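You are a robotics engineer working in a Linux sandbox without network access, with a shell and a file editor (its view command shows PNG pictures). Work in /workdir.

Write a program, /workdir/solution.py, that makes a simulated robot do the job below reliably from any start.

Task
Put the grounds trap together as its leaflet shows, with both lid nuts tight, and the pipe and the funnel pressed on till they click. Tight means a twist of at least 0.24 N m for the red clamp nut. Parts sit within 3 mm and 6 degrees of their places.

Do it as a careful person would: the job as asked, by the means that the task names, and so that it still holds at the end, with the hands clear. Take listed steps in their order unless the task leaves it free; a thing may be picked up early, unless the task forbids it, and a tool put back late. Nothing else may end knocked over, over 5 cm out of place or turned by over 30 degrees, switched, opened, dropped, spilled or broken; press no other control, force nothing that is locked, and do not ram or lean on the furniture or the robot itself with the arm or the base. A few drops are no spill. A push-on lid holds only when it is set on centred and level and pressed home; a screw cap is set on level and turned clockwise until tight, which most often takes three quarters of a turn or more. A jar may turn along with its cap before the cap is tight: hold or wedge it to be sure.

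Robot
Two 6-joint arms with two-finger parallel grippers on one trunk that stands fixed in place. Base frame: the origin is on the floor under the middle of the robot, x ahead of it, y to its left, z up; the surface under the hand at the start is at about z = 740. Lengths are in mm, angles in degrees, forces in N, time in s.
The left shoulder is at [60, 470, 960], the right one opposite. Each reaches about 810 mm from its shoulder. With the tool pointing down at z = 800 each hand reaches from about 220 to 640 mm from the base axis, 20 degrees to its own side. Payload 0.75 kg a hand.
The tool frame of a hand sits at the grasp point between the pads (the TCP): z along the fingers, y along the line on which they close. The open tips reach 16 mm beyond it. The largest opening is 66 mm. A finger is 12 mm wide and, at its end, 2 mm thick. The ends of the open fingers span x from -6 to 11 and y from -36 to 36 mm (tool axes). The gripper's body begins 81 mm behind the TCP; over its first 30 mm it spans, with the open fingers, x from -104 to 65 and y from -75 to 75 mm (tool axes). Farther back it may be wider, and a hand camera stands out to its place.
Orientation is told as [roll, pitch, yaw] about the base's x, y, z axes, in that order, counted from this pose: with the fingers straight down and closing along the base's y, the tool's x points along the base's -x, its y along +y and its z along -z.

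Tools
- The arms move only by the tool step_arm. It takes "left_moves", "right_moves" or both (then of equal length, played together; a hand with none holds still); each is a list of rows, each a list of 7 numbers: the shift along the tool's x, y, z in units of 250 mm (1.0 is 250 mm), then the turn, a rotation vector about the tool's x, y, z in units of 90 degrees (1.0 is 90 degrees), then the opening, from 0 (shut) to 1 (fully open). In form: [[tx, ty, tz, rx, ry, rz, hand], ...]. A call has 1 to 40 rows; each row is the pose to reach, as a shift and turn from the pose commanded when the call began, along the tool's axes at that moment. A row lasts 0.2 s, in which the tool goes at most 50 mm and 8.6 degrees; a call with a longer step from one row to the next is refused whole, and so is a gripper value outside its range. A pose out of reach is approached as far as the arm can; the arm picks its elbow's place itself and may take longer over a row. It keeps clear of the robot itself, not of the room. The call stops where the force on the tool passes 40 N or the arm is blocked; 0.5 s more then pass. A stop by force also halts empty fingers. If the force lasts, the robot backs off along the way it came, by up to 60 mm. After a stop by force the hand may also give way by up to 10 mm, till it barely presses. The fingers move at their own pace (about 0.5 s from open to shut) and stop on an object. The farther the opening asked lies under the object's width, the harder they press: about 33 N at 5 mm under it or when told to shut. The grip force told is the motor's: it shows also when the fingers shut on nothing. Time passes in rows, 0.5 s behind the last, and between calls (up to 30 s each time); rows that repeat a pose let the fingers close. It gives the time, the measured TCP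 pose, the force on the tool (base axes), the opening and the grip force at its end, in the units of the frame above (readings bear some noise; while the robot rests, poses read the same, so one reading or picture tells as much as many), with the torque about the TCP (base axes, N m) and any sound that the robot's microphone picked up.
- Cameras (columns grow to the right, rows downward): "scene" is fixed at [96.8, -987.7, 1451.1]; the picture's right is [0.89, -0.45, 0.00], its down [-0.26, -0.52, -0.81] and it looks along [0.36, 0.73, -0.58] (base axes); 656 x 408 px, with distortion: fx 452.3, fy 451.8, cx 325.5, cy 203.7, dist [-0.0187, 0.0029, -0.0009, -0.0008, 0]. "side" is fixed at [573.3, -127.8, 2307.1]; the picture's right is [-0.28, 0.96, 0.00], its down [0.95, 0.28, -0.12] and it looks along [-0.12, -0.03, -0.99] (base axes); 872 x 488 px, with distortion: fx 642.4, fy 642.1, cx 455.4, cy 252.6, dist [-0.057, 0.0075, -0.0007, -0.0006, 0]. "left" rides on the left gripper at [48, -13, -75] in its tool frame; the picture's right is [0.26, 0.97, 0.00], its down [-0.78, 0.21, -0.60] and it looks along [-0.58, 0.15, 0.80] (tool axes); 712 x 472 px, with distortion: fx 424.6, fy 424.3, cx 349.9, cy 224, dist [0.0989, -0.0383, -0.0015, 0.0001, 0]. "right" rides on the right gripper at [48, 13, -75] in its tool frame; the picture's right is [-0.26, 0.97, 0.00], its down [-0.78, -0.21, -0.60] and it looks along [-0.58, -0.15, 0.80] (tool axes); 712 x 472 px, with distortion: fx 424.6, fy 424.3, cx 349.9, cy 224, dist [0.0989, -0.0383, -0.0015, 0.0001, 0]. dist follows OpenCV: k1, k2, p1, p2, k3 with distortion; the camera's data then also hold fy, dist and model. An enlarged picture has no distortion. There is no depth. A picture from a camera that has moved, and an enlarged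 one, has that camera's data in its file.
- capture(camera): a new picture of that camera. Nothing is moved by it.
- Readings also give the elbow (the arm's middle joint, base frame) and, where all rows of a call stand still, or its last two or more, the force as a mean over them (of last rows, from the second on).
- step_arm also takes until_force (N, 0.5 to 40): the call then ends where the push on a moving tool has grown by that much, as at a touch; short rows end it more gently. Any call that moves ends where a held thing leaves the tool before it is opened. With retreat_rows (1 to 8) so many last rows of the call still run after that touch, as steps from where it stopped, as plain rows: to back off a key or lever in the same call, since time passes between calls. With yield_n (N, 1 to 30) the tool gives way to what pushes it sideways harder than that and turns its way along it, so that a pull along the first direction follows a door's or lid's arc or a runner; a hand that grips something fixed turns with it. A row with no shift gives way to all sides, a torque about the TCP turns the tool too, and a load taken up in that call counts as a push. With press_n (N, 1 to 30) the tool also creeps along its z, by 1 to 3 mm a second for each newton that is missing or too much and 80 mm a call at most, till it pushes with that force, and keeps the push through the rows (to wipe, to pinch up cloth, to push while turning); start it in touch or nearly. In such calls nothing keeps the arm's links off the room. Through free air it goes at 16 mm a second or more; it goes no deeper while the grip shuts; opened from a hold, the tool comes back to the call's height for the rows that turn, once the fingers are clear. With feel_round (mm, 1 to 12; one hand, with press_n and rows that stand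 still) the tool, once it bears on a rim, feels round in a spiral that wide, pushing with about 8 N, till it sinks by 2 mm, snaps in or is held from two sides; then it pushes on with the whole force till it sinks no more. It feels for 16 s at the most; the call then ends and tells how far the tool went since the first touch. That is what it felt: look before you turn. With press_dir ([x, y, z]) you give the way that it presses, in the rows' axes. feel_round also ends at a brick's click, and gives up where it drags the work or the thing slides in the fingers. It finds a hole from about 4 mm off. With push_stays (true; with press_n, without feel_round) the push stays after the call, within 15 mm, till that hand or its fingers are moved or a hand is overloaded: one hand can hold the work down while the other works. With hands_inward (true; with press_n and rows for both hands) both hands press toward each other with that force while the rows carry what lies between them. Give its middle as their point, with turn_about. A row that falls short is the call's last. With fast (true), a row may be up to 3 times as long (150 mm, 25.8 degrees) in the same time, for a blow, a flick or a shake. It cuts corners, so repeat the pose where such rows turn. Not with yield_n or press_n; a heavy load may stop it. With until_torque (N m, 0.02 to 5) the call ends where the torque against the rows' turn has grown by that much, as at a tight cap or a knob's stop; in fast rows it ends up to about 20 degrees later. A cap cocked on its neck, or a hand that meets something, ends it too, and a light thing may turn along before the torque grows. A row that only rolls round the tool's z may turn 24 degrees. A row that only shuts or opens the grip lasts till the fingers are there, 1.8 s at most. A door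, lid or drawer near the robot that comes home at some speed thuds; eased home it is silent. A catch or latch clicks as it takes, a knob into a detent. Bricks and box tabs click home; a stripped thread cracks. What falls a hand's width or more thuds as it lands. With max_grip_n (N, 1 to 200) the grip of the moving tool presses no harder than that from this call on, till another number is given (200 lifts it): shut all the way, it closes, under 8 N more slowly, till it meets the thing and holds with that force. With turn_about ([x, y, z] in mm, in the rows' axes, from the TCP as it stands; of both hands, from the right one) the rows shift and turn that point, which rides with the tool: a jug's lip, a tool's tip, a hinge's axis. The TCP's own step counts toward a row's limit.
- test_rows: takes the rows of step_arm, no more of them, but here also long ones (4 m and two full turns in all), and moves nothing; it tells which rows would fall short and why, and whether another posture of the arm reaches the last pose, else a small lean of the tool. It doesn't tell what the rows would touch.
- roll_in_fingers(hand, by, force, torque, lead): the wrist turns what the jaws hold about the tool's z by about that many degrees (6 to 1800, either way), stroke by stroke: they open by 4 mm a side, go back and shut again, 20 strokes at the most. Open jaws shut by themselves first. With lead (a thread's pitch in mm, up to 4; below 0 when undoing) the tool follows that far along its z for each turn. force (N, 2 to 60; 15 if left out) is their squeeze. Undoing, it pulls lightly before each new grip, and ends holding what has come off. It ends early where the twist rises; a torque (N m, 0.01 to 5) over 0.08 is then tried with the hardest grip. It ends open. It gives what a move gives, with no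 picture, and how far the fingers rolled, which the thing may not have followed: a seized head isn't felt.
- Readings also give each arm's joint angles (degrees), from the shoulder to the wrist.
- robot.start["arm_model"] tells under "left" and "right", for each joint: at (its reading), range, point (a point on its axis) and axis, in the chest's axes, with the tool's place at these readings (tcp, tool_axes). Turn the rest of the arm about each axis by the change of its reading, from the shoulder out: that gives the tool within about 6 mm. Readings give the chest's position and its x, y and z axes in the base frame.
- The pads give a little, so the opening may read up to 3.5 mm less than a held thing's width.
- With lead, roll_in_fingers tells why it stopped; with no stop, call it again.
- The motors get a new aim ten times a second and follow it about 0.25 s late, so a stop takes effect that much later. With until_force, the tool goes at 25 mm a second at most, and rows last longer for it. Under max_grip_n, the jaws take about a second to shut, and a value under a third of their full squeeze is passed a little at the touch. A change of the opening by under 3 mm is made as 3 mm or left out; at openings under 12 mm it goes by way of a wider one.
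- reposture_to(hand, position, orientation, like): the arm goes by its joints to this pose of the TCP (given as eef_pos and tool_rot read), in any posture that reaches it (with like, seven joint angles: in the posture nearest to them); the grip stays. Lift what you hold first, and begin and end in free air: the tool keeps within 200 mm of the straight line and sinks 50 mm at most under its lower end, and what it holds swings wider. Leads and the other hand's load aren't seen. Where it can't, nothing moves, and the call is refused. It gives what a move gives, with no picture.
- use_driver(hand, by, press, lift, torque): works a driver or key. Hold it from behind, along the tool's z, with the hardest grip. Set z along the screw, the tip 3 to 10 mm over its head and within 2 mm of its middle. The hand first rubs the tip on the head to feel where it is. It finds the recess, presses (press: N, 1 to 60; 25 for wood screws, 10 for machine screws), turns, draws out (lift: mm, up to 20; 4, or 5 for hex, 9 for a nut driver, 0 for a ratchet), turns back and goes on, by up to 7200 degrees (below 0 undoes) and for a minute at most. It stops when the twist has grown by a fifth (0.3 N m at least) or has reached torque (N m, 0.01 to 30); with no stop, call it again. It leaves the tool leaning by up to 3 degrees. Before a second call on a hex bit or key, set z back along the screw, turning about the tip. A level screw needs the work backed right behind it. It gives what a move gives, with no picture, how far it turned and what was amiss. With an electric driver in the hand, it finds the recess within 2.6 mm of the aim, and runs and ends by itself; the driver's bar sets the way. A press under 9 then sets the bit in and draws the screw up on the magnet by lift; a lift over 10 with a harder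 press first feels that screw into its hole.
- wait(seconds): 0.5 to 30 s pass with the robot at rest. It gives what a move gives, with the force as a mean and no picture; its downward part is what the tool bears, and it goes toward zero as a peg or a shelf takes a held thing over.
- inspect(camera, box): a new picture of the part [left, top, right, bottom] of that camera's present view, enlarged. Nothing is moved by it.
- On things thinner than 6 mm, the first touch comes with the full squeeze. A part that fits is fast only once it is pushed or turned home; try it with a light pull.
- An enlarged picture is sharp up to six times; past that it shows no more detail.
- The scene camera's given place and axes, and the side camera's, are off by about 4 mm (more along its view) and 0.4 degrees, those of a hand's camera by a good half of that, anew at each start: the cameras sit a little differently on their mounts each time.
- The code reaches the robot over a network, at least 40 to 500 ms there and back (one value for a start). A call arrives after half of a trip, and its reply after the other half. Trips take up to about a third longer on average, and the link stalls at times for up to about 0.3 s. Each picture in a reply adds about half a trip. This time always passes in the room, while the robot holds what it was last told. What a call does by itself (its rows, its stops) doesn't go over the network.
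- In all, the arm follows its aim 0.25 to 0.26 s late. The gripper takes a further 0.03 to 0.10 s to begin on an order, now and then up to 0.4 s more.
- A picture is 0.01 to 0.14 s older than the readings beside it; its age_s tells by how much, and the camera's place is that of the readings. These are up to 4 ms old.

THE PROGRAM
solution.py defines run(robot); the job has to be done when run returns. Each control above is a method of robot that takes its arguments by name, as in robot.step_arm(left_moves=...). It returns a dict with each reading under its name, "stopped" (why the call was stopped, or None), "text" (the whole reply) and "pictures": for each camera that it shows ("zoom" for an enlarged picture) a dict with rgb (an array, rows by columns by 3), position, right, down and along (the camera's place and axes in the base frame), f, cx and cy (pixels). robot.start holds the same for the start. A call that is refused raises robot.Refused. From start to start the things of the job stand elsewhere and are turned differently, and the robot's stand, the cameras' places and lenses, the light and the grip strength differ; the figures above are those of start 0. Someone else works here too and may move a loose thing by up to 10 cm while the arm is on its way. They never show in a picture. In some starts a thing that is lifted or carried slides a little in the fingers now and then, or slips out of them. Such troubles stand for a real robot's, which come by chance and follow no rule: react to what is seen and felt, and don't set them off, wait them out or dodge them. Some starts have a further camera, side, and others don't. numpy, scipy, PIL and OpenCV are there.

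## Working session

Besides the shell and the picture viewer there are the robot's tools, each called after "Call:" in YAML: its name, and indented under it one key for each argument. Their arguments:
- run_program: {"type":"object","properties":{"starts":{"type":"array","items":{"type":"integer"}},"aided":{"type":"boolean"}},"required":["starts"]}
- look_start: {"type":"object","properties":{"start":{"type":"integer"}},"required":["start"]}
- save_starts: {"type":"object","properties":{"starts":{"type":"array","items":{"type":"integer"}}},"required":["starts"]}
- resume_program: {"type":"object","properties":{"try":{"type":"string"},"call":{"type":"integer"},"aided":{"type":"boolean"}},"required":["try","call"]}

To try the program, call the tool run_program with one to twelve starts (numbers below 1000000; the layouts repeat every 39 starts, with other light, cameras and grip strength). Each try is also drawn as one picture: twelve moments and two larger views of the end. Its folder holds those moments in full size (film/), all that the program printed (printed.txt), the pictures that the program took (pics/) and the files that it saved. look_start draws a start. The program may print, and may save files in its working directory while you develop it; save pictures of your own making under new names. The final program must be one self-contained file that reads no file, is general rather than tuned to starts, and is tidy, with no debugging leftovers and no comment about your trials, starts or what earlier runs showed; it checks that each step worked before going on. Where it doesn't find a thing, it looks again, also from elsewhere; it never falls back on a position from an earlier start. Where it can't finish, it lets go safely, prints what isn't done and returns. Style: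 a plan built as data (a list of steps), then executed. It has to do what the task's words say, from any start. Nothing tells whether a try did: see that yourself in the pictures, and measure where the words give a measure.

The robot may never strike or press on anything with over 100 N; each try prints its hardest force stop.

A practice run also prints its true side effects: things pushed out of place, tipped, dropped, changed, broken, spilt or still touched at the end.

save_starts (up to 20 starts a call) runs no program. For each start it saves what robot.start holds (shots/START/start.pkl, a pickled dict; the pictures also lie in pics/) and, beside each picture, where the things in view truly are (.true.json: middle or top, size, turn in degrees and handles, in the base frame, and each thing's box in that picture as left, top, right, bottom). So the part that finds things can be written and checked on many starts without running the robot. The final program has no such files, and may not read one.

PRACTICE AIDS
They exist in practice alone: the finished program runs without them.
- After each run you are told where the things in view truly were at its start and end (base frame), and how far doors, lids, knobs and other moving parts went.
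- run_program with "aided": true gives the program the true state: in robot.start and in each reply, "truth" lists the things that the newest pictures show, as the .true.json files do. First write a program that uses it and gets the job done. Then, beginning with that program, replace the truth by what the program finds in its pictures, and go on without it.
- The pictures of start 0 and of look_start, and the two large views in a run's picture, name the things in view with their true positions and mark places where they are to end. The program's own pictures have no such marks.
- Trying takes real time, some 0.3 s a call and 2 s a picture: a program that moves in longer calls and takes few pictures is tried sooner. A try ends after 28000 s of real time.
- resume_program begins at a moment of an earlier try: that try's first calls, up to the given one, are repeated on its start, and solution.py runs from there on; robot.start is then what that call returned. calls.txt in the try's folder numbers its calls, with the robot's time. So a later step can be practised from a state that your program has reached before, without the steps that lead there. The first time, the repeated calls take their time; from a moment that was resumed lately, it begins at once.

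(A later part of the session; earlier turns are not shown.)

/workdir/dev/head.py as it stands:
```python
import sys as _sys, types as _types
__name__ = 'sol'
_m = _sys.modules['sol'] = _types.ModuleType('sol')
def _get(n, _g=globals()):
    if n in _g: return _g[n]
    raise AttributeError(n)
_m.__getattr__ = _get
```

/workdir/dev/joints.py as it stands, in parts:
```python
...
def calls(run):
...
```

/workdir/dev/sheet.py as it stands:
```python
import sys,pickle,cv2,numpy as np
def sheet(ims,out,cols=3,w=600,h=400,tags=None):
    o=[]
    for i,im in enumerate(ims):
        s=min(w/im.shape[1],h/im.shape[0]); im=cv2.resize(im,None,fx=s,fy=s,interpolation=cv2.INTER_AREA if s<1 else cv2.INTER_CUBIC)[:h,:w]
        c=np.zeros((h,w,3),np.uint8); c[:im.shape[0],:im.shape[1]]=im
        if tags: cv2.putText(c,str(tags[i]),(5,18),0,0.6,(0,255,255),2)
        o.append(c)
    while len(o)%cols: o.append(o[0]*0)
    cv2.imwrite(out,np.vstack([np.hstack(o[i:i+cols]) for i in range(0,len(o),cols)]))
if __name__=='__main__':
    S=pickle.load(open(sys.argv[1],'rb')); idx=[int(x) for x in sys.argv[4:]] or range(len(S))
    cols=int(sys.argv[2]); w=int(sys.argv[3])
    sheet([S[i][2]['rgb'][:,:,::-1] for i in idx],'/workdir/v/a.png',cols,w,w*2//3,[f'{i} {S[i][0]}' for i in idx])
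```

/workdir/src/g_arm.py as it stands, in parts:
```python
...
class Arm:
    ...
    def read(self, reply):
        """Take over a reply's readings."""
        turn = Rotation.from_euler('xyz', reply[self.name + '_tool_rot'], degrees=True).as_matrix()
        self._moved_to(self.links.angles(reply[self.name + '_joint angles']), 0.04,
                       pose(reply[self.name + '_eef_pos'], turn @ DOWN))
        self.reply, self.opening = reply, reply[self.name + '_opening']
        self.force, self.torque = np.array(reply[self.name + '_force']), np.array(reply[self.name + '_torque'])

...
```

```bash
cd /workdir && cat src/m_steps.py; cat dev/hook.py dev/mk.sh
```

```text
# ----------------------------------------------------------------------------------------------
# The steps of the job
# ----------------------------------------------------------------------------------------------

SLIP = [1.5, 0.1, 1.5, 0.2, 2.0, 0.2]


def find_tank(cell):
    for arm in cell.arms.values():
        cell.park(arm)
    search(cell, [cell.tank], doubt=30)


def calibrate(cell):
    """Learn each arm's errors by viewing the tank from postures that differ as much as they can."""
    tank = cell.tank
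    for arm in cell.arms.values():
        cell.park(arm.other)
        options = cell.vantages(arm, tank.centre(), (300, 370), (45, 60, 75))
        options = [q for q in options if abs(q[3]) < 60 and arm.tool(q)[2, 3] > TABLE + 200]
        visited, views = [arm.parked], 0
        while views < 3:
            if len(visited) > 7 or not options:
                raise Missing(tank)
            visited.append(max(options, key=lambda q: min(norm((q - at) * (2, 2, 2, 1, 1, 0.5)) for at in visited)))
            cell.travel(arm, visited[-1])
            views += tank in cell.look([arm.name], [tank])


def find_parts(cell):
    search(cell, [part for part in cell.parts.values() if not part.known])


def approach(cell, arm):
    """Carry the part in a hand over its seat; gives the tool's pose for any height of the part above it."""
    part = arm.held
    ways = [seat @ turn for seat in part.seats for turn in part.turns]
    poses = np.array([cell.seat(part, way) for way in ways]) @ inv(part.value)
    part.way = ways[tool_costs(cell, arm, part.opening, poses, part.entry + 15, cell.solids()).argmin()]

    def at(height):
        return shifted(cell.seat(part, part.way), Z * height) @ inv(part.value)
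    cell.travel(arm, arm.joints_for(at(max(part.entry, RIM - part.seats[0][2, 3]) + 22))[0])
    return at


def line_up(cell, arm, at, anew):
    """Bring the part in a hand just over its seat, watched by both hands' cameras."""
    part, bases = arm.held, [cell.tank] + [cell.lid] * cell.lid.fitted
    arm.move(at(part.entry + 12), step=12)
    cell.watch(arm.other, [part, bases[-1]], [arm.joints_for(at(0))[0]], anew)
    cell.beliefs.loosen(part, SLIP)
    feet = [(0, 0, 0)] if len(part.turns) > 2 else corners_of(part.low, part.high)[::2]
    for tries in range(6):
        part.refresh()
        before, seated = at(part.entry + 4), at(0) @ part.value
        around = np.vstack([part.corners(), part.corners(seated)])
        found = cell.look([arm.name, arm.other.name], bases + [part], np.vstack([around - 20, around + 20]))
        if part not in found:
            cell.beliefs.loosen(part, 2 * np.array(SLIP))
        if not found & set(bases):
            cell.beliefs.loosen(cell.tank, [4, 4, 0, 0, 0, 1])
        if part not in found or not found & set(bases):
            cell.watch(arm.other, [part, bases[-1]], [arm.joints_for(at(0))[0]], anew=True)
            continue
        points = apply(part.value, feet)
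        arm.move(at(part.entry + 4), tolerance=0.6, points=points)
        change = np.abs(apply(before, points) - apply(at(part.entry + 4), points)).max()
        dbg('lined up', 'change %.1f' % change, 'miss', np.r_[gap(at(part.entry + 4), arm.tool())], 'doubt', cell.beliefs.doubt(part, bases[-1], part.T[:3, 3]).round(2).tolist())
        if tries and change < 1:
            return
    raise Trouble(f'the {part.name} could not be seen over its seat')


def height_over(arm, at):
    return gap(at(0), arm.tool())[0][2]


def lower(arm, at):
    """Lower the part in a hand till it bears on something; gives its height above its seat."""
    entry = arm.held.entry
    for height, step in ((entry - 16, 1.5), (7, 5)) if entry > 30 else ():
        if arm.feel(at(height), step, 10) or height_over(arm, at) > height + 4:
            return height_over(arm, at)
    if arm.held.name == 'basket':
        arm.move(at(5), tolerance=0.6)
    arm.feel(at(-4), 1.3, 8)
    return height_over(arm, at)


def seat_part(cell, part, slack):
    """Bring a part down to within slack mm of its seat; gives the arm that still holds it, and its poses."""
    arm = holder_of(cell, part) or fetch(cell, part)
    checkpoint(cell, 'holding ' + part.name)
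    at = approach(cell, arm)
    for tries in range(5):
        line_up(cell, arm, at, tries > 0)
        height = lower(arm, at)
        dbg('lowered', part.name, np.r_[gap(at(0), arm.tool())], 'F', arm.force, tru(cell, part))
        if height < slack:
            return arm, at
        arm.ease()
        arm.follow(arm.path_to(shifted(arm.tool(), Z * (part.entry + 12 - height)), 5), free=False)
        arm.resync()
    raise Trouble(f'the {part.name} does not go into its place')


def expect_seated(cell, part, slack=1.0):
    """Believe a part to be in its seat, give or take the play that it has there."""
    play, lean = 2.5 if part.name == 'basket' else 1, 1.5 if 'baffle' in part.name else 0.3
    seat = inv(cell.tank.locate()[0]) @ cell.seat(part, part.way)
    part.put(seat, slack * np.array([play, play, 0.5, lean, lean, play / 2]), cell.tank, part.middle)


def confirm(cell, arm, part):
    """Make sure by eye that a part sits in its place."""
    arm.grip(OPEN)
    for tries in range(4):
        if tries:
            cell.watch((arm, arm.other)[tries % 2], [part], anew=True)
        expect_seated(cell, part, 1 if tries < 2 else 5)
        bases = [cell.tank] + [cell.lid] * cell.lid.fitted
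        around = part.corners()
        if part in cell.look([arm.other.name, arm.name], bases + [part], np.vstack([around - 40, around + 40])):
            break
    else:
        raise Missing(part, 'is not in its place')
    seat = cell.seat(part, part.way)
    off, turn = norm(part.centre() - apply(seat, part.middle)), gap(seat, part.T)[1]
    dbg('confirm', part.name, inv(seat)[:3, :3] @ (part.centre() - apply(seat, part.middle)), turn, tru(cell, part))
    if off > (2.2 if part.name == 'basket' else 4) or norm(turn[:2] if len(part.turns) > 2 else turn) > 4:
        raise Trouble(f'the {part.name} sits {off:.1f} mm off its place')
    part.fitted = True


def set_in(cell, part):
    """Set a part into its place, where its own weight holds it."""
    arm, _ = seat_part(cell, part, 3.5)
    release(arm)
    expect_seated(cell, part)
    draw_back(arm)
    confirm(cell, arm, part)


def press_with_tips(arm, part):
    """Set both fingertips into the mouth of a part and push it down."""
    draw_back(arm, 45)
    arm.grip(part.width - 17)
    part.refresh()
    above = arm.tool()
    mouth = part.centre() + Z * part.middle[2]
    goal = pose(mouth, above[:3, :3]) @ pose((-9, 0, -15))
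    arm.move(shifted(goal, Z * 5), tolerance=1)
    arm.feel(shifted(goal, -Z * 16), 1.5, 7)
    dbg('tips', np.r_[gap(goal, arm.tool())], arm.force, arm.opening)
    snapped = arm.push(32, 12)
    dbg('pushed', snapped, np.r_[gap(goal, arm.tool())], arm.force, arm.opening)
    arm.grip(part.width - 24)
    return snapped


def press_on(cell, part):
    """Press a part onto its spigot till it snaps; the pipe is turned end for end if it doesn't."""
    arm, at = seat_part(cell, part, 6)
    snapped = arm.push(22, 10)
    dbg('pushed in grip', snapped, np.r_[gap(at(0), arm.tool())], tru(cell, part))
    release(arm)
    expect_seated(cell, part)
    snapped = snapped or press_with_tips(arm, part)
    draw_back(arm)
    dbg('pressed', snapped, tru(cell, part))
    if not snapped:
        if part.name == 'standpipe':
            part.seats = [pose((SPIGOT_X, 0, SPIGOT_FOOT)) @ part.stands[int(part.way[2, 2] > 0)]]
        raise Trouble(f'the {part.name} did not click')
    part.fitted = True


def screw_on(cell, part):
    pair_nuts(cell, cell.tank.T)
    arm, at = seat_part(cell, part, part.entry + 2)
    checkpoint(cell, 'nut on stud')
    arm.ease()
    for _ in range(8):
        arm.call(cell.robot.roll_in_fingers, hand=arm.name, by=360, force=15, torque=0.35, lead=1.25)
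        dbg('rolled', np.r_[gap(at(0), arm.tool())], arm.opening, arm.torque, txt(arm), tru(cell, part), {k: v for k, v in arm.reply.items() if k[:4] not in ('left', 'righ', 'text', 'trut', 'ches')})
        if 'twist' in arm.reply['text'] or 'tight' in arm.reply['text']:
            break
    arm.held, arm.asked, arm.in_step = None, arm.opening, False
    arm.commanded = arm.links.forward(arm.q)
    expect_seated(cell, part)
    draw_back(arm)
    try:
        confirm(cell, arm, part)
    except Trouble as t:
        dbg(t)
        part.fitted = True


def withdraw(cell):
    for arm in cell.arms.values():
        cell.park(arm)


PLAN = [
    ('find the tank', find_tank, None),
    ('calibrate the arms', calibrate, None),
    ('find the parts', find_parts, None),
    ('bring the tank within reach', bring_tank, None),
    ('press the standpipe on', press_on, 'standpipe'),
    ('slide the white baffle in', set_in, 'white baffle'),
    ('slide the orange baffle in', set_in, 'orange baffle'),
    ('set the basket in', set_in, 'basket'),
    ('put the lid on', set_in, 'lid'),
    ('tighten the first nut', screw_on, 'first nut'),
    ('tighten the second nut', screw_on, 'second nut'),
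    ('press the funnel on', press_on, 'funnel'),
    ('take the hands away', withdraw, None),
]


def recover(cell, trouble):
    """Get the hands free after a trouble, and find again what has gone missing."""
    for arm in cell.arms.values():
        arm.resync()
    if isinstance(trouble, Missing):
        search(cell, [trouble.part], trouble.part.centre() * (1, 1, 0) + Z * TABLE)


def carry_out(cell, step, part):
    """Do one step, trying again after troubles; tells whether it got done."""
    trouble = None
    for _ in range(6):
        try:
            if trouble:
                recover(cell, trouble)
            step(cell, *[cell.parts[part]] if part else [])
            return True
        except Trouble as problem:
            trouble = problem
            print(problem)
            dbg('TROUBLE', problem)
    return False


def run(robot):
    cell = Cell(robot)
    for index, (_, step, part) in enumerate(PLAN):
        if not carry_out(cell, step, part):
            print('Not done:', '; '.join(title for title, _, _ in PLAN[index:]))
            break


# ---------------- dev hooks (never part of the final program) ----------------
import pickle as _pk, time as _tm, os as _os, traceback as _tb
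np.set_printoptions(precision=1, suppress=True, linewidth=220)


class Spy:
    def __init__(s, robot, calls=0):
        s._r, s.start, s.Refused, s.calls, s.log, s.truth, s.pics = robot, robot.start, robot.Refused, calls, [], {}, 0
        s.note(robot.start)

    def note(s, reply):
        seen = {}
        for t in reply.get('truth') or []:
            seen[t['name']] = seen.get(t['name'], 0) + 1
            s.truth[t['name'], seen[t['name']]] = t

    def __getattr__(s, name):
        if name.startswith('_'):

        def call(**kw):
            reply = getattr(s._r, name)(**kw)
            s.calls += 1
            s.pics += name in ('capture', 'inspect')
            s.note(reply)
            s.log.append((s.calls, name, kw, {k: v for k, v in reply.items() if k != 'pictures'}))
            return reply
        return call

    def __getstate__(s):
        return {'calls': s.calls, 'truth': s.truth, 'pics': s.pics}

    def __setstate__(s, d):
        s.__dict__.update(d)


_learn, _fric = Friction.learn, []
def _learn_spy(self, loads, way, error):
    _fric.append((id(self), loads, way, error, self.offset(loads, way)))
    _learn(self, loads, way, error)
Friction.learn = _learn_spy

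_observe, CELL = Beliefs.observe, [None]
def _overlay(view, bodies, screens):
    im = view.rgb[:, :, ::-1].copy()
    cs, _ = cv2.findContours(1 - view.free, cv2.RETR_LIST, cv2.CHAIN_APPROX_NONE)
    cv2.drawContours(im, cs, -1, (255, 0, 255), 1)
    for b in bodies:
        t = Trace(view, b, screens)
        if len(t.points):
            t.search(1.2)
            for p, n, q in zip(t.pixels, t.normals, t.odds(0.25)[1].max(1)):
                d = np.array([-n[1], n[0]]) * 2
                cv2.line(im, tuple(np.rint((p - d) * 16).astype(int)), tuple(np.rint((p + d) * 16).astype(int)), (0, 200, 0) if q > 0.3 else (0, 0, 255), 1, cv2.LINE_AA, 4)
    return im


def _observe_spy(self, views, bodies, screens):
    cell = CELL[0]
    n = cell.robot.calls
    _os.makedirs('look', exist_ok=True)
    slim = []
    for v in views:
        c = object.__new__(View); c.__dict__.update({k: x for k, x in v.__dict__.items() if k not in ('tones', '_slopes')}); slim.append(c)
    _pk.dump((cell, slim, bodies, screens), open(f'look/{n:03d}.pkl', 'wb'))
    before = [b.locate()[0] for b in bodies]
    seen = {(v, b): Trace(v, b, screens).seen for v in views for b in bodies}
    t0 = _tm.process_time()
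    m = _observe(self, views, bodies, screens)
    text = []
    for b, T in zip(bodies, before):
        g = gap(T, b.T)
        text.append('%s %s d%.1f/%.1f' % (b.name[:6], ','.join('%.2f(%d)' % (m.get((v, b), 0), seen[v, b]) for v in views), norm(g[0]), norm(g[1])))
    dbg('look %.1fs' % (_tm.process_time() - t0), ' | '.join(text))
    cv2.imwrite(f'look/{n:03d}.jpg', np.hstack([cv2.resize(_overlay(v, bodies, screens), (712, 472)) for v in views]), [1, 92])
    return m
Beliefs.observe = _observe_spy


def dbg(*a):
    with open('dbg.txt', 'a') as f:
        print('[%d]' % CELL[0].robot.calls, *a, file=f)


def checkpoint(cell, tag):
    _pk.dump(cell, open(f'cp_{cell.robot.calls:03d}.pkl', 'wb'))
    dbg('== checkpoint', tag, 't=%.0f' % max(a.reply['time'] for a in cell.arms.values()), 'pics', cell.robot.pics)


def restore(robot, path):
    cell = _pk.load(open(path, 'rb'))
    old = cell.robot
    spy = Spy(robot, old.calls); spy.truth, spy.pics = old.truth, old.pics
    cell.robot = spy
    for a in cell.arms.values():
        a.robot = spy
    CELL[0] = cell
    for a in cell.arms.values():
        d = np.array(robot.start[a.name + '_eef_pos']) - a.reply[a.name + '_eef_pos'], robot.start[a.name + '_opening'] - a.opening
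        dbg('restored', a.name, *d)
        assert norm(d[0]) < 8 and abs(d[1]) < 3, 'replay diverged'
        a.read(robot.start)
    return cell


def finish_log():
    _pk.dump((CELL[0].robot.log, _fric), open('log.pkl', 'wb'))


NAMES = {'grounds trap tank': 'tank', 'strainer basket': 'basket', 'trap lid': 'lid', 'white standpipe': 'standpipe', 'blue inlet funnel': 'funnel',
         'white baffle': 'white baffle', 'orange baffle': 'orange baffle', 'red clamp nut': 'nut'}


def tru(cell, part):
    """Truth of a part in the tank's true frame (aided runs only)."""
    tr = cell.robot.truth
    tank = next((t for t in tr.values() if t['name'] == 'grounds trap tank'), None)
    out = []
    for t in tr.values():
        if tank and NAMES.get(t['name']) and part.name.endswith(NAMES[t['name']]):
            p = apply(inv(flat(*tank['centre'][:2], TABLE, tank['yaw'])), t['centre'])
            out.append('TRUE %s yaw %.1f tilt %.1f' % (p, wrap(t['yaw'] - tank['yaw']), t.get('tilt', -1)))
    return ' '.join(out)


def txt(arm):
    return [l[:200] for l in arm.reply['text'].split('\n') if not l.startswith(('left_', 'right_', 'chest', 'time', 'stops so', 'left joints', 'right joints'))]


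_cell_init, _run = Cell.__init__, run
def _cell_spy(self, robot):
    CELL[0] = self
    _cell_init(self, robot)
Cell.__init__ = _cell_spy

_carry_out = carry_out
def carry_out(cell, *a):
    checkpoint(cell, 'step %s' % (a,))
    return _carry_out(cell, *a)


def guarded(f, *a):
    try:
        f(*a)
    except SystemExit:
        pass
    except BaseException:
        dbg(_tb.format_exc()); print(_tb.format_exc()[-600:])
    finally:
        c = CELL[0]
        dbg('END', 't=%.0f' % max(a.reply['time'] for a in c.arms.values()), 'pics', c.robot.pics, 'cpu %.0f' % _tm.process_time())
        finish_log()


def run(robot):
    guarded(_run, Spy(robot))
#!/bin/bash
# usage: mk.sh            -> final solution.py
#        mk.sh extra.py.. -> dev build with hooks
cd /workdir
if [ $# -eq 0 ]; then cat src/*.py > solution.py; else cat dev/head.py src/*.py dev/hook.py "$@" > solution.py; fi
python3 -c "import ast;ast.parse(open('solution.py').read())"
```

```bash
cd /workdir && cat dev/joints.py dev/lg.py; cat runs/029_start45/dbg.txt | cut -c1-220 | sed -n 1,200p
```

```text
# joints.py RUN : rebuild commanded joint aims for each step_arm call
exec(open('/workdir/dev/lib.py').read())
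def calls(run):
    log,_=pickle.load(open(glob.glob(f'/workdir/runs/{run}*/log.pkl')[0],'rb'))
    cell=pickle.load(open(glob.glob(f'/workdir/runs/{run}*/cp_000.pkl')[0],'rb'))
    cmd={h:None for h in cell.arms}; last={}; out=[]
    for n,name,kw,r in log:
        if 'left_eef_pos' not in r: continue
        now={}
        for h,a in cell.arms.items():
            a.read(r); now[h]=a.q.copy()
        h='left' if 'left_moves' in kw or kw.get('hand')=='left' else 'right'; a=cell.arms[h]
        if name=='reposture_to': cmd[h]=pose(kw['position'],Rotation.from_euler('xyz',kw['orientation'],degrees=True).as_matrix()@DOWN)
        elif name=='step_arm' and cmd[h] is not None:
            Ts=[cmd[h]@pose(np.array(w[:3])*250,rot(np.array(w[3:6])*90)) for w in kw[h+'_moves']]
            if r['stopped'] or 'out of reach' in r['text']: cmd[h]=None
            else:
                out.append(dict(n=n,h=h,q0=last[h],q1=now[h],c0=a.links.inverse(cmd[h])[0],aims=a.links.inverse(np.array(Ts))[0],kw=kw,t=r['time'],op=r[h+'_opening'],links=a.links)); cmd[h]=Ts[-1]
        else: cmd[h]=None
        last=now
    return out
if _name=='__main__':
    for c in calls(sys.argv[1]):
        if int(sys.argv[2])<=c['n']<=int(sys.argv[3]):
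            k=-2 if len(c['aims'])>1 else -1
            print(c['n'],len(c['aims']),'aim-q0',c['aims'][k]-c['q0'],'moved',c['q1']-c['q0'],'q1-aim',c['q1']-c['aims'][k])
import sys,glob,pickle,numpy as np
np.set_printoptions(precision=1,suppress=True,linewidth=200)
log,_=pickle.load(open(glob.glob(f'/workdir/runs/{sys.argv[1]}*/log.pkl')[0],'rb')); a,b=int(sys.argv[2]),int(sys.argv[3])
for n,name,kw,r in log:
    if a<=n<=b:
        h='left' if 'left_moves' in kw or kw.get('hand')=='left' else 'right'
        if 'left_eef_pos' not in r: print(n,name,kw); continue
        rows=kw.get(h+'_moves',[]); o={k:v for k,v in kw.items() if 'moves' not in k and k not in('like','hand','position','orientation')}
        print(n,name[:7],h[0],len(rows),o or '','t',r['time'],r[h+'_eef_pos'],r[h+'_tool_rot'],'F',r[h+'_force'],'op',r[h+'_opening'],r[h+'_grasp_force'],[l[:150] for l in r['text'].split('\n') if not l.startswith(('left_','right_','chest','time','stops so','left joints','right joints'))] or '')
[0] == checkpoint step (<function find_tank at 0x7f8562b8f380>, None) t=0 pics 0
[6]   try tank [420. 132.] -178 match 0.00 seen 2653
[6]   try tank [468.  72.] 91 match 0.00 seen 2681
[6]   try tank [462.  12.] 84 match 0.00 seen 2409
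[6]   try tank [366.  66.] -178 match 0.00 seen 3461
[8]   try tank [408. 330.] 179 match 0.00 seen 2451
[8]   try tank [366. 336.] 0 match 0.00 seen 2558
[8]   try tank [300. 270.] -94 match 0.00 seen 1773
[8]   try tank [372. 324.] -174 match 0.00 seen 2560
[11]   try tank [ 480. -372.] -90 match 0.00 seen 3089
[11]   try tank [ 468. -384.] -83 match 0.00 seen 3302
[11]   try tank [ 486. -384.] 91 match 0.00 seen 3031
[11]   try tank [ 378. -306.] 175 match 0.00 seen 3149
[14]   try tank [342. 216.] -90 match 0.00 seen 3313
[14]   try tank [336. 234.] -90 match 0.00 seen 3061
[14]   try tank [324. 216.] -83 match 0.00 seen 3058
[14]   try tank [384. 276.] 0 match 0.00 seen 2756
[17]   try tank [ 312. -126.] 95 match 0.00 seen 2850
[17]   try tank [ 318. -138.] 91 match 0.00 seen 2947
[17]   try tank [ 318. -156.] 99 match 0.00 seen 3046
[17]   try tank [318. -66.] 88 match 0.00 seen 2575
[20]   try tank [330. 516.] -174 match 0.00 seen 3191
[20]   try tank [384. 516.] 0 match 0.00 seen 3190
[20]   try tank [378. 348.] -178 match 0.00 seen 2110
[20]   try tank [366. 516.] 179 match 0.00 seen 3014
[22]   try tank [516. 324.] 179 match 0.00 seen 2714
[22]   try tank [444. 282.] 171 match 0.00 seen 2657
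[22]   try tank [504. 348.] 91 match 0.00 seen 2851
[22]   try tank [570. 318.] 175 match 0.00 seen 2677
[25]   try tank [492. -90.] -90 match 0.72 seen 2461
[25]   try tank [ 492. -108.] 88 match 0.42 seen 2731
[25]   try tank [ 498. -132.] 95 match 0.51 seen 2733
[25]   try tank [504. -84.] -79 match 0.73 seen 2461
[25]   try tank [452.6 -75.9] -88 match 0.71 seen 2461
[25]   try tank [452.6 -75.9] 92 match 0.54 seen 2733
[25] == checkpoint step (<function calibrate at 0x7f8562b8f420>, None) t=110 pics 8
[29] look 0.4s tank 0.64(3214) d12.8/1.3
[32] look 0.4s tank 0.57(2887) d11.8/1.3
[35] look 0.3s tank 0.68(2986) d2.3/0.1
[40] look 0.4s tank 0.67(3120) d2.3/0.1
[43] look 0.2s tank 0.67(2296) d0.2/0.0
[45] look 0.3s tank 0.63(2426) d1.9/0.2
[45] == checkpoint step (<function find_parts at 0x7f8562b8f4c0>, None) t=162 pics 14
[48]   try lid [516. 264.] 91 match 0.00 seen 1595
[48]   try lid [576. 132.] 179 match 0.00 seen 1179
[48]   try lid [606. 210.] -2 match 0.00 seen 1477
[48]   try lid [462.  42.] 95 match 0.00 seen 1046
[48]   try basket [510.2 249.8] 90 match 0.00 seen 1652
[48]   try basket [516.2 291.8] 75 match 0.75 seen 1126
[48]   try basket [486.2 225.8] 8 match 0.00 seen 1575
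[48]   try basket [534.2 225.8] 158 match 0.00 seen 1732
[49]   try basket [518.4 296.9] 74 match 0.82 seen 1089
[49]   try orange baffle [525.1 202.7] 86 match 0.73 seen 483
[49]   try orange baffle [519.1 232.7] 69 match 0.00 seen 542
[49]   try orange baffle [531.1 160.7] 112 match 0.00 seen 482
[49]   try orange baffle [465.1 142.7] 78 match 0.00 seen 445
[50]   try orange baffle [519.6 194.4] 89 match 0.74 seen 470
[51]   try white baffle [519.6 138.7] 89 match 0.81 seen 474
[51]   try white baffle [521.1 250.6] 89 match 0.00 seen 532
[51]   try funnel [297.1 -68.6] 0 match 0.60 seen 391
[52]   try funnel [296.7 -70.5] -0 match 0.78 seen 399
[52]   try first nut [278.1  -3.7] 0 match 0.61 seen 206
[53]   try first nut [278.6  -3. ] -0 match 0.59 seen 198
[53]   try standpipe [533. 174.] 180 match 0.55 seen 133
[53]   try standpipe [428.3 112.5] 150 match 0.75 seen 226
[53]   try standpipe [511.8 286.9] 165 match 0.00 seen 183
[53]   try standpipe [509. 216.] 180 match 0.55 seen 133
[55]   try standpipe [429.9 108.8] -32 match 0.71 seen 335
[57]   try lid [378. 318.] 179 match 0.00 seen 1576
[57]   try lid [384. 330.] 172 match 0.00 seen 1645
[57]   try lid [486. 264.] 161 match 0.00 seen 1068
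[57]   try lid [498. 252.] 168 match 0.00 seen 924
[60]   try lid [ 438. -462.] 91 match 0.83 seen 1554
[60]   try lid [ 450. -456.] 80 match 0.84 seen 1554
[60]   try lid [ 504. -378.] -93 match 0.00 seen 1704
[60]   try lid [ 516. -402.] -86 match 0.00 seen 1919
[60]   try lid [ 442.  -460.2] 92 match 0.86 seen 1554
[60]   try lid [ 442.  -460.2] -88 match 0.61 seen 1480
[60]   try second nut [ 309.6 -334.4] 0 match 0.69 seen 99
[61]   try second nut [ 304.8 -331.1] -0 match 0.55 seen 113
[61] == checkpoint step (<function bring_tank at 0x7f8562b8f2e0>, None) t=199 pics 24
[61] chart [470.3 -89.5] -91 stay inf best 76.7 goal [319.6  45.1] -91 (array([361.9, -38.5]), '-110')
[61] stopover standpipe [400.4 128.6 759.5] (array([365. , 270. , 759.5]), array([0., 1., 0.]))
[64] look 0.2s standp 0.84(161) d0.6/0.0
[67] grasp standpipe left 5 23 miss [ 0.2  0.6  0.7 -0.2 -0.1  0.2] open 36.8 cost 10.6
[72] put down True [ 1.8  0.3  0.6 -0.  -0.4  0. ] F [ 0.6 -1.   4.2]
[76] stopover funnel [296.8 -69.4 765.1] (array([295., 165., 765.]), array([0., 0., 1.]))
[78] look 0.2s funnel 0.87(360) d0.5/0.1
[82] grasp funnel left 1 21 miss [-0.2 -0.4  1.3  0.1  0.   0.2] open 54.8 cost 6.3
[86] put down True [ 0.  -0.4  0.5 -0.3  0.1 -0. ] F [-0.2 -0.2  0.4]
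[90] stopover first nut [278.5  -2.2 748. ] (array([300., 235., 748.]), array([0., 0., 1.]))
[92] look 0.2s first  0.64(168) d0.6/0.0
[95] grasp first nut left 0 18 miss [ 0.4 -1.   1.3 -0.2 -0.   0.1] open 32.8 cost 5.4
[99] put down True [-0.3  0.2  0.9 -0.1 -0.  -0.1] F [-0.6  1.   1.4]
[106] look 0.3s tank 0.67(1758) d0.0/0.0
[110] slid right [ 17. -84. 112.] [-0.3 -1.   0. ] 28 miss [ 4.6 -1.4 -4.6 -0.8 -0.1  0.5] F [  9.7 -12.7   0. ] 2.9
[115] look 0.4s tank 0.66(3332) d6.4/0.6
[115] chart [361.8 -44.4] -109 stay 55.6 best 52.4 goal [319.3  25.1] -91 (array([338.6, -31.1]), '-99')
[115] stopover funnel [294.8 164.1 765. ] (array([295., 305., 765.]), array([0., 0., 1.]))
[120] look 0.2s funnel 0.95(351) d1.0/0.0
[123] grasp funnel left 0 17 miss [ 0.1 -1.5 -0.5 -0.1  0.1 -0.1] open 51.9 cost 3.8
[127] put down True [-0.2 -0.7 -0.3  0.1 -0.1  0. ] F [-0.7  0.3  1.1]
[131] stopover standpipe [366.2 270.5 759.5] (array([365. , 340. , 759.5]), array([-0., -1.,  0.]))
[133] look 0.3s standp 0.47(276) d1.8/0.5
[136] grasp standpipe left 17 12 miss [ 0.  -0.9 -0.2 -0.1  0.  -0. ] open 37.0 cost 15.2
[141] put down True [ 1.1 -0.7 -0.2 -0.2 -0.3 -0. ] F [-0.4  0.9  3.3]
[148] look 0.3s tank 0.69(312) d0.7/0.1
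[153] slid right [-75.  84. 112.] [-0.3 -1.   0. ] 10 miss [-14.2  14.5  -4.    0.5  -0.4   2.4] F [ 7.7  3.  -0.3] 2.9
[158] look 0.3s tank 0.68(3316) d7.4/3.5
[158] chart [328.8 -23.5] -96 stay 48.8 best 45.1 goal [319.3  25.1] -91 None
[158] == checkpoint step (<function press_on at 0x7f8562b8fb00>, 'standpipe') t=441 pics 33
[160] look 0.2s standp 0.00(282) d0.0/0.0
[160] TROUBLE the standpipe is not where it was
[164]   try standpipe [382. 301.] 90 match 0.56 seen 326
[164]   try standpipe [495.1 357.8] -105 match 0.00 seen 178
[164]   try standpipe [515.8 326.9] 165 match 0.00 seen 303
[164]   try standpipe [560. 469.] -90 match 0.00 seen 380
[166]   try standpipe [380.  302.5] -89 match 0.61 seen 339
[168] look 0.2s standp 0.50(283) d0.9/0.1
[171] grasp standpipe left 3 23 miss [ 1.  -0.1  0.1 -0.1  0.1  0.1] open 37.6 cost 18.3
[172] == checkpoint holding standpipe t=472 pics 37
[179] look 0.6s tank 0.00(0),0.68(917) d0.7/0.1 | standp 0.74(126),0.79(181) d2.2/0.1
[181] lined up change 1.6 miss [ 0.1 -0.3 -1.6  0.1  0.1  0.1] doubt [0.64, 0.39, 0.63, 0.3, 0.26, 0.68]
[183] look 0.2s tank 0.00(12),0.71(796) d0.1/0.0 | standp 0.66(130),0.80(181) d0.2/0.1
[186] lined up change 0.2 miss [ 0.6  0.2  0.3 -0.1 -0.2  0.1] doubt [0.55, 0.31, 0.57, 0.22, 0.21, 0.68]
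[187] lowered standpipe [ 1.7 -1.  17.4 -1.1 -0.1  0.4] F [-1.3  0.9  0.5] TRUE [101.1   3.8  97. ] yaw -144.0 tilt 1.0
[194] look 0.5s tank 0.00(0),0.66(924) d0.1/0.0 | standp 0.72(130),0.84(166) d0.8/1.8
[196] lined up change 0.7 miss [ 0.4  0.5 -0.9 -0.1 -0.   0.1] doubt [0.6, 0.41, 0.6, 0.26, 0.23, 0.7]
[198] look 0.2s tank 0.00(7),0.73(856) d0.0/0.0 | standp 0.67(131),0.84(170) d0.1/0.1
[206] lined up change 0.1 miss [-0.7  0.2 -0.2 -0.   0.  -0. ] doubt [0.55, 0.35, 0.57, 0.19, 0.21, 0.7]
[207] lowered standpipe [-1.1 -1.4  3.5 -0.4 -0.3 -0.2] F [-0.5  2.3  0.4] TRUE [102.3   0.9  83. ] yaw -142.0 tilt 6.0
[212] pushed in grip True [-1.8  2.  -1.2  0.7 -0.4  0.2] TRUE [99.3  0.7 79. ] yaw -140.0 tilt 0.0
[216] pressed True TRUE [99.3  0.7 79. ] yaw -140.0 tilt 0.0
[216] == checkpoint step (<function set_in at 0x7f8562b8f9c0>, 'white baffle') t=542 pics 45
[221] look 0.3s white  0.79(620) d0.9/0.1
[225] grasp white baffle left 1 1 miss [ 0.6 -0.4  0.6 -0.  -0.1 -0.3] open 12.0 cost 7.6
[226] == checkpoint holding white baffle t=564 pics 46
[231] look 1.2s tank 0.62(1326),0.66(2020) d0.4/0.1 | white  0.50(124),0.89(1011) d1.3/0.3
[233] lined up change 1.7 miss [-0.1 -0.2 -0.1 -0.1  0.1 -0. ] doubt [0.34, 0.37, 0.41, 0.15, 0.13, 0.17]
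[235] look 0.4s tank 0.63(1239),0.66(1996) d0.2/0.0 | white  0.58(137),0.88(996) d0.1/0.1
[239] lined up change 0.2 miss [ 0.3  0.5  0.3  0.  -0.   0.1] doubt [0.25, 0.27, 0.31, 0.11, 0.09, 0.13]
[242] lowered white baffle [ 0.5 -0.2  0.7 -0.3 -0.3  0. ] F [0.1 1.8 4.6] TRUE [-15.   -0.3  67. ] yaw 0.0 tilt 0.0
[248] look 0.5s tank 0.59(1793),0.50(992) d0.2/0.0 | white  0.82(478),0.66(109) d0.7/0.5
[248] confirm white baffle [ 0.8  0.1 -0.3] [0.3 0.3 0.2] TRUE [-14.   -0.2  66. ] yaw 0.0 tilt 0.0
[248] == checkpoint step (<function set_in at 0x7f8562b8f9c0>, 'orange baffle') t=604 pics 52
[251] look 0.3s orange 0.80(543) d1.2/0.6
[255] grasp orange baffle left 5 1 miss [ 0.5  0.6  1.1 -0.  -0.1  0.2] open 12.0 cost 15.8
[256] == checkpoint holding orange baffle t=624 pics 53
[261] look 0.6s tank 0.57(709),0.68(2057) d0.1/0.0 | orange 0.59(139),0.82(548) d1.4/0.6
[262] lined up change 1.4 miss [ 0.   0.2  0.2 -0.1 -0.  -0.1] doubt [0.35, 0.32, 0.45, 0.14, 0.17, 0.13]
[264] look 0.3s tank 0.56(764),0.65(1901) d0.1/0.0 | orange 0.60(142),0.85(534) d0.2/0.0
[265] lined up change 0.2 miss [-0.2 -0.1  0.8  0.   0.1 -0. ] doubt [0.27, 0.25, 0.35, 0.1, 0.12, 0.1]
[268] lowered orange baffle [ 0.7 -0.7 -0.3 -0.1 -0.2 -0.2] F [-2.7  3.9  6.3] TRUE [50.2  0.4 67. ] yaw 0.0 tilt 0.0
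[274] look 0.5s tank 0.55(1585),0.52(723) d0.1/0.0 | orange 0.88(254),0.48(126) d0.9/0.3
[274] confirm orange baffle [ 0.4  0.7 -0.8] [ 0.2  0.2 -0. ] TRUE [50.2  0.4 67. ] yaw 0.0 tilt 0.0
[274] == checkpoint step (<function set_in at 0x7f8562b8f9c0>, 'basket') t=658 pics 59
[276] look 0.3s basket 0.77(704) d1.3/0.4
[279] grasp basket left 0 0 miss [ 0.5 -1.   0.5 -0.   0.1  0.1] open 12.4 cost 3.5
[280] == checkpoint holding basket t=671 pics 60
[284] look 0.7s tank 0.00(0),0.63(1208) d0.1/0.0 | basket 0.60(103),0.87(941) d0.7/0.5
[289] lined up change 1.0 miss [ 0.3  0.3 -0.8  0.2 -0.   0.1] doubt [0.34, 0.54, 0.43, 0.11, 0.11, 0.13]
[291] look 0.2s tank 0.00(0),0.63(1131) d0.1/0.0 | basket 0.65(117),0.85(917) d0.1/0.0
[296] lined up change 0.1 miss [ 0.5  0.   0.  -0.1 -0.1 -0.1] doubt [0.29, 0.44, 0.38, 0.09, 0.09, 0.1]
[302] lowered basket [ 0.7 -0.2 -0.1 -0.  -0.   0.1] F [-0.7  1.6 -0.9] TRUE [-78.2  -0.8  80. ] yaw -180.0 tilt 0.0
[309] look 0.6s tank 0.65(1461),0.70(668) d0.1/0.0 | basket 0.89(1019),0.67(761) d0.9/0.3
[309] confirm basket [-0.4  0.7 -0.3] [0.1 0.2 0.2] TRUE [-79.2  -0.9  80. ] yaw -180.0 tilt 0.0
[309] == checkpoint step (<function set_in at 0x7f8562b8f9c0>, 'lid') t=716 pics 66
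[311] look 0.2s lid 0.60(884) d1.0/0.4
[317] grasp lid right 7 0 miss [ 0.1  0.8  0.  -0.1 -0.1  0.1] open 13.7 cost 4.6
[318] == checkpoint holding lid t=731 pics 67
[326] look 0.7s tank 0.00(0),0.60(1045) d0.1/0.0 | lid 0.67(174),0.53(1245) d1.9/0.7
[334] lined up change 2.5 miss [ 2.6 -0.8  1.1  0.2 -0.1 -0.4] doubt [0.44, 0.42, 0.5, 0.12, 0.12, 0.12]
[336] look 0.2s tank 0.00(0),0.69(1048) d0.1/0.0 | lid 0.67(159),0.55(1245) d0.2/0.1
[344] lined up change 0.2 miss [-1.3 -1.8 -2.8 -0.4  0.3 -0. ] doubt [0.4, 0.37, 0.46, 0.11, 0.1, 0.1]
[345] lowered lid [-1.8 -2.4 15.7 -0.5  0.4 -0. ] F [-1.  -2.4 -3. ] TRUE [  3.1  -0.7 164. ] yaw 0.0 tilt 0.0
[352] look 0.7s tank 0.00(0),0.62(1107) d0.1/0.0 | lid 0.70(159),0.55(1174) d0.3/0.7
[354] lined up change 2.3 miss [ 0.1 -0.3  1.  -0.1 -0.1  0. ] doubt [0.34, 0.3, 0.44, 0.11, 0.1, 0.1]
[356] look 0.3s tank 0.00(0),0.59(1090) d0.0/0.0 | lid 0.67(159),0.53(1188) d0.2/0.0
[361] lined up change 0.1 miss [-0.2 -0.2 -0.1 -0.1  0.   0.1] doubt [0.32, 0.28, 0.41, 0.1, 0.09, 0.08]
[362] lowered lid [ 0.3  0.1 -0.2  0.5 -0.1  0. ] F [-0.3  0.1  1.9] TRUE [ -0.1   1.  148. ] yaw 0.0 tilt 0.0
[369] look 0.5s tank 0.90(489),0.00(36) d0.1/0.0 | lid 0.59(1334),0.63(863) d0.8/0.2
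[369] confirm lid [ 0.5  0.5 -0.3] [ 0.2 -0.1  0.1] TRUE [ -0.1   1.  148. ] yaw 0.0 tilt 0.0
[369] == checkpoint step (<function screw_on at 0x7f8562b8fba0>, 'first nut') t=812 pics 77
[372] look 0.3s first  0.62(166) d0.9/0.0
[375] grasp first nut left 0 3 miss [ 0.5  0.2 -0.7  0.  -0.1  0.2] open 31.9 cost 8.3
[376] == checkpoint holding first nut t=830 pics 78
[382] look 0.5s tank 0.00(0),0.00(10) d0.1/0.0 | lid 0.78(229),0.72(333) d0.2/0.1 | first  0.56(127),0.00(86) d3.4/0.5
[385] lined up change 2.7 miss [-0.3 -0.7 -0.2  0.1 -0.1 -0.1] doubt [0.35, 0.44, 0.66, 0.86, 0.6, 0.64]
[387] look 0.3s tank 0.00(0),0.00(0) d0.0/0.0 | lid 0.74(249),0.72(285) d0.0/0.0 | first  0.54(136),0.00(82) d0.6/0.2
[390] lined up change 0.4 miss [-0.1  0.3 -0.7  0.1  0.1  0.2] doubt [0.3, 0.37, 0.52, 0.65, 0.55, 0.64]
[391] lowered first nut [-0.   0.4  9.   0.3  0.3  0.1] F [ 0.2 -0.6  1.5] TRUE [309.5   8.    8. ] yaw -178.0 tilt 0.0 TRUE [-153.6   -0.4  154. ] yaw 49.0 tilt 0.0
[391] == checkpoint nut on stud t=857 pics 82
[393] rolled [  -1.6   -1.4   15.2   -0.2   -1.4 -109.3] 17.0 [-0.1  0.  -0. ] ['fingers rolled: 290.0', 'strokes: 2', 'stopped: the grip shut on nothing'] TRUE [309.5   8.    8. ] yaw -178.0 tilt 0.0 TRUE [-148.2   -3.9
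[394] rolled [  -2.2    0.9   21.6    0.1   -2.2 -108.2] 0.0 [-0.1 -0.   0. ] ['heard: thud', 'fingers rolled: 180.0', 'strokes: 2', 'stopped: the grip shut on nothing'] TRUE [309.5   8.    8. ] yaw -178.0 tilt 0.0 TRUE 
[395] rolled [  -2.2    0.9   21.4    0.1   -2.2 -108.2] 0.0 [-0. -0. -0.] ['fingers rolled: 0.0', 'strokes: 0', 'stopped: the jaws are shut, and hold nothing'] TRUE [309.5   8.    8. ] yaw -178.0 tilt 0.0 TRUE [-336.8  
[396] rolled [  -2.3    1.    21.3    0.1   -2.1 -108.2] 0.0 [-0.1 -0.  -0. ] ['fingers rolled: 0.0', 'strokes: 0', 'stopped: the jaws are shut, and hold nothing'] TRUE [309.5   8.    8. ] yaw -178.0 tilt 0.0 TRUE [-336.
[397] rolled [  -2.4    1.2   21.3    0.1   -2.1 -108.2] 0.0 [-0.1 -0.1  0. ] ['fingers rolled: 0.0', 'strokes: 0', 'stopped: the jaws are shut, and hold nothing'] TRUE [309.5   8.    8. ] yaw -178.0 tilt 0.0 TRUE [-336.
[398] rolled [  -2.3    1.    21.4    0.1   -2.1 -108.2] 0.0 [-0.1 -0.   0. ] ['fingers rolled: 0.0', 'strokes: 0', 'stopped: the jaws are shut, and hold nothing'] TRUE [309.5   8.    8. ] yaw -178.0 tilt 0.0 TRUE [-336.
[399] rolled [  -2.3    1.    21.4    0.1   -2.1 -108.2] 0.0 [-0. -0. -0.] ['fingers rolled: 0.0', 'strokes: 0', 'stopped: the jaws are shut, and hold nothing'] TRUE [309.5   8.    8. ] yaw -178.0 tilt 0.0 TRUE [-336.8  
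[400] rolled [  -2.4    0.9   21.5    0.1   -2.  -108.2] 0.0 [-0.1  0.  -0. ] ['fingers rolled: 0.0', 'strokes: 0', 'stopped: the jaws are shut, and hold nothing'] TRUE [309.5   8.    8. ] yaw -178.0 tilt 0.0 TRUE [-336.
```

```bash
cd /workdir && cat dev/lib.py | head -40; python3 - <<'E'
import sys
sys.argv=['x','029','319','362']
src=open('dev/joints.py').read()
exec(src.split("if _name")[0])
np.set_printoptions(precision=2,suppress=True,linewidth=220)
for c in calls('029'):
    if 319<=c['n']<=362:
        k=-2 if len(c['aims'])>1 else -1
        print(c['n'],c['h'][0],len(c['aims']),'t%.1f'%c['t'],'c0-q0',(c['c0']-c['q0'])[:3],'aim-q0',(c['aims'][k]-c['q0'])[:3],'moved',(c['q1']-c['q0'])[:3],'q1-aim',(c['q1']-c['aims'][k])[:3],'q1-last',(c['q1']-c['aims'][-1])[:3])
print(c['q1'])
E
```

```text
import glob,pickle,json,sys,time
_name=__name__
for _f in ['/workdir/dev/head.py']+sorted(glob.glob('/workdir/src/*.py')):
    exec(compile(open(_f).read(),_f,'exec'),globals())
_src=open('/workdir/dev/hook.py').read(); exec(_src[_src.index('class Spy'):_src.index('_learn, _fric')],globals())
dbg=lambda *a:print(*a)
checkpoint=lambda *a:None
tru=txt=lambda *a:''
sys.path.insert(0,'/workdir/dev')
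from sheet import sheet
from truth import things
np.set_printoptions(precision=2,suppress=True,linewidth=190)
def loadpic(f):
    p=json.load(open(f+'.json')); p={k:(np.array(v) if isinstance(v,list) else v) for k,v in p.items()}; p['rgb']=cv2.imread(f+'.png')[:,:,::-1].copy(); return p
def overlay(view,bodies,s=1,crop=None,mask=True,screens=()):
    im=view.rgb[:,:,::-1].copy()
    if mask:
        cs,_=cv2.findContours(1-view.free,cv2.RETR_LIST,cv2.CHAIN_APPROX_NONE); cv2.drawContours(im,cs,-1,(255,0,255),1)
    x0,y0=0,0
    if crop: x0,y0,x1,y1=crop; im=im[y0:y1,x0:x1]
    im=cv2.resize(im,None,fx=s,fy=s,interpolation=cv2.INTER_CUBIC)
    for b in bodies:
        t=Trace(view,b,[*bodies,*screens])
        if len(t.points)<1: continue
        t.search(1.2); m=t.odds(0.25)[1].max(1)
        for p,n,q in zip(t.pixels,t.normals,m):
            c=((p-(x0,y0)+.5)*s-.5); d=np.array([-n[1],n[0]])*2
            cv2.line(im,tuple(np.rint((c-d)*16).astype(int)),tuple(np.rint((c+d)*16).astype(int)),(0,200,0) if q>0.3 else (0,0,255),1,cv2.LINE_AA,4)
    return im

def loadlook(run,n):
    cell,views,bodies,screens=pickle.load(open(glob.glob(f'/workdir/runs/{run}*/look/{n:03d}.pkl')[0],'rb'))
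    out=[]
    for v in views:
        w=View(dict(rgb=v.rgb,f=v.f[0],fy=v.f[1],cx=v.middle[0],cy=v.middle[1],dist=v.dist),v.locate); w.free=v.free; out.append(w)
    return cell,out,bodies,screens
319 l 18 t735.7 c0-q0 [-0.01 -1.37 -0.4 ] aim-q0 [ 75.16 -61.81  20.32] moved [ 74.7  -60.95  20.14] q1-aim [-0.46  0.85 -0.18] q1-last [-0.34  0.19  0.12]
320 r 32 t743.1 c0-q0 [-0.52 -1.77 -0.55] aim-q0 [ 52.97  11.96 -69.43] moved [ 55.34  14.79 -71.32] q1-aim [ 2.38  2.84 -1.89] q1-last [0.13 1.59 0.04]
321 r 8 t745.3 c0-q0 [-0.13 -1.59 -0.04] aim-q0 [ 1.28 -4.95 20.89] moved [ 1.42 -0.38 19.89] q1-aim [ 0.15  4.56 -1.  ] q1-last [ 0.52  3.31 -0.34]
322 r 4 t746.7 c0-q0 [-0.52 -3.31  0.34] aim-q0 [-0.12 -4.69  2.83] moved [ 0.05 -0.36  2.23] q1-aim [ 0.18  4.33 -0.61] q1-last [0.55 3.02 0.08]
323 l 11 t751.4 c0-q0 [ 0.43 -0.14 -0.24] aim-q0 [-83.96   0.61   0.21] moved [-93.06   0.79   0.22] q1-aim [-9.09  0.18  0.02] q1-last [0.25 0.18 0.02]
324 l 14 t754.8 c0-q0 [-0.25 -0.18 -0.02] aim-q0 [-24.57  44.37   8.79] moved [-24.66  44.69   8.6 ] q1-aim [-0.09  0.32 -0.2 ] q1-last [-0.21  1.4   0.11]
327 r 4 t757.2 c0-q0 [-0.49 -2.93  0.23] aim-q0 [-0.07 -4.92  3.44] moved [ 0.1  -0.87  3.11] q1-aim [ 0.16  4.06 -0.33] q1-last [0.54 2.72 0.37]
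328 r 4 t758.6 c0-q0 [-0.54 -2.72 -0.37] aim-q0 [-0.53 -4.14 -1.1 ] moved [-0.05  0.02 -1.  ] q1-aim [0.48 4.16 0.09] q1-last [ 0.48  2.81 -0.6 ]
329 r 4 t760.0 c0-q0 [-0.48 -2.81  0.6 ] aim-q0 [-0.1  -4.24  1.54] moved [ 0.06 -0.05  0.9 ] q1-aim [ 0.16  4.19 -0.64] q1-last [0.53 2.84 0.02]
330 r 4 t761.4 c0-q0 [-0.53 -2.84 -0.02] aim-q0 [-0.53 -4.26 -0.02] moved [-0.03 -0.03 -0.28] q1-aim [ 0.49  4.23 -0.25] q1-last [ 0.49  2.88 -0.25]
331 r 4 t762.7 c0-q0 [-0.49 -2.88  0.25] aim-q0 [-0.49 -4.28  0.91] moved [-0.01 -0.14  0.58] q1-aim [ 0.48  4.14 -0.34] q1-last [0.48 2.79 0.32]
332 r 4 t764.1 c0-q0 [-0.48 -2.79 -0.32] aim-q0 [-0.11 -2.81 -1.1 ] moved [ 0.   -0.07 -0.99] q1-aim [0.11 2.74 0.1 ] q1-last [ 0.48  2.74 -0.55]
333 r 4 t765.5 c0-q0 [-0.48 -2.74  0.55] aim-q0 [-0.08 -2.74  1.42] moved [ 0.14 -0.02  0.77] q1-aim [ 0.22  2.72 -0.65] q1-last [ 0.59  2.72 -0.01]
334 r 4 t766.9 c0-q0 [-0.59 -2.72  0.01] aim-q0 [-1.   -2.72 -0.65] moved [-0.37  0.02 -0.26] q1-aim [0.63 2.74 0.39] q1-last [ 0.25  2.74 -0.24]
337 r 4 t769.0 c0-q0 [-0.25 -2.74  0.24] aim-q0 [ 0.21 -2.8   1.03] moved [ 0.22 -0.03  0.17] q1-aim [ 0.01  2.76 -0.85] q1-last [ 0.37  2.76 -0.23]
338 r 4 t770.4 c0-q0 [-0.37 -2.76  0.23] aim-q0 [ 0.02 -2.77  0.88] moved [ 0.15 -0.02  0.79] q1-aim [ 0.14  2.75 -0.09] q1-last [0.5  2.75 0.54]
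339 r 4 t771.7 c0-q0 [-0.5  -2.75 -0.54] aim-q0 [-0.89 -2.75 -1.37] moved [-0.35  0.   -1.09] q1-aim [0.55 2.75 0.28] q1-last [ 0.18  2.75 -0.34]
340 r 4 t773.2 c0-q0 [-0.18 -2.75  0.34] aim-q0 [ 0.26 -2.76  1.07] moved [ 0.36 -0.02  0.79] q1-aim [ 0.1   2.74 -0.28] q1-last [0.46 2.74 0.33]
341 r 4 t774.6 c0-q0 [-0.46 -2.74 -0.33] aim-q0 [-0.85 -2.74 -1.05] moved [-0.35 -0.   -0.79] q1-aim [0.49 2.74 0.26] q1-last [ 0.14  2.74 -0.35]
342 r 4 t776.0 c0-q0 [-0.14 -2.74  0.35] aim-q0 [ 0.29 -2.74  1.06] moved [ 0.32 -0.04  0.62] q1-aim [ 0.02  2.7  -0.44] q1-last [0.37 2.7  0.15]
343 r 4 t777.4 c0-q0 [-0.37 -2.7  -0.15] aim-q0 [-0.39 -1.35 -0.81] moved [-0.02  0.06 -0.61] q1-aim [0.37 1.41 0.2 ] q1-last [ 0.37  2.76 -0.39]
344 r 4 t778.8 c0-q0 [-0.37 -2.76  0.39] aim-q0 [-0.37 -2.76  1.09] moved [-0.03 -0.02  0.97] q1-aim [ 0.34  2.74 -0.12] q1-last [0.34 2.74 0.46]
349 r 6 t785.6 c0-q0 [-0.14 -2.74 -0.04] aim-q0 [ 0.18 -1.01  5.07] moved [-0.11  0.03  4.8 ] q1-aim [-0.29  1.03 -0.28] q1-last [0.06 2.38 0.3 ]
350 l 7 t788.5 c0-q0 [ 0.09 -1.21 -0.18] aim-q0 [  0.8   16.27 -28.79] moved [  0.57  16.93 -28.37] q1-aim [-0.23  0.65  0.41] q1-last [-0.11  1.87  0.11]
353 r 4 t791.0 c0-q0 [-0.04 -2.33 -0.26] aim-q0 [ 0.46  0.18 -1.11] moved [ 0.11  0.92 -0.42] q1-aim [-0.35  0.73  0.7 ] q1-last [0.01 2.1  0.13]
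354 r 4 t792.3 c0-q0 [-0.01 -2.1  -0.13] aim-q0 [ 0.42 -0.54 -0.13] moved [ 0.23  0.44 -0.07] q1-aim [-0.19  0.98  0.05] q1-last [0.16 2.35 0.05]
357 r 4 t794.4 c0-q0 [-0.16 -2.35 -0.05] aim-q0 [-0.16 -0.93 -0.63] moved [-0.08 -0.02 -0.02] q1-aim [0.08 0.92 0.61] q1-last [0.08 2.29 0.04]
358 r 4 t795.8 c0-q0 [-0.08 -2.29 -0.04] aim-q0 [ 0.27 -0.88  0.55] moved [ 0.05 -0.03  0.79] q1-aim [-0.23  0.86  0.23] q1-last [0.13 2.23 0.8 ]
359 r 4 t797.2 c0-q0 [-0.13 -2.23 -0.8 ] aim-q0 [-0.12 -0.81 -1.59] moved [-0.    0.03 -0.75] q1-aim [0.12 0.85 0.83] q1-last [0.12 2.22 0.28]
360 r 4 t798.6 c0-q0 [-0.12 -2.22 -0.28] aim-q0 [-0.12 -0.82 -0.26] moved [-0.08  0.09 -0.02] q1-aim [0.03 0.91 0.24] q1-last [0.03 2.28 0.24]
361 r 4 t800.0 c0-q0 [-0.03 -2.28 -0.24] aim-q0 [ 0.32 -2.28  0.31] moved [ 0.1 -0.   0.1] q1-aim [-0.22  2.28 -0.21] q1-last [0.14 2.28 0.34]
[-19.38 -30.6   90.4   -0.4  109.9    0.39]
```

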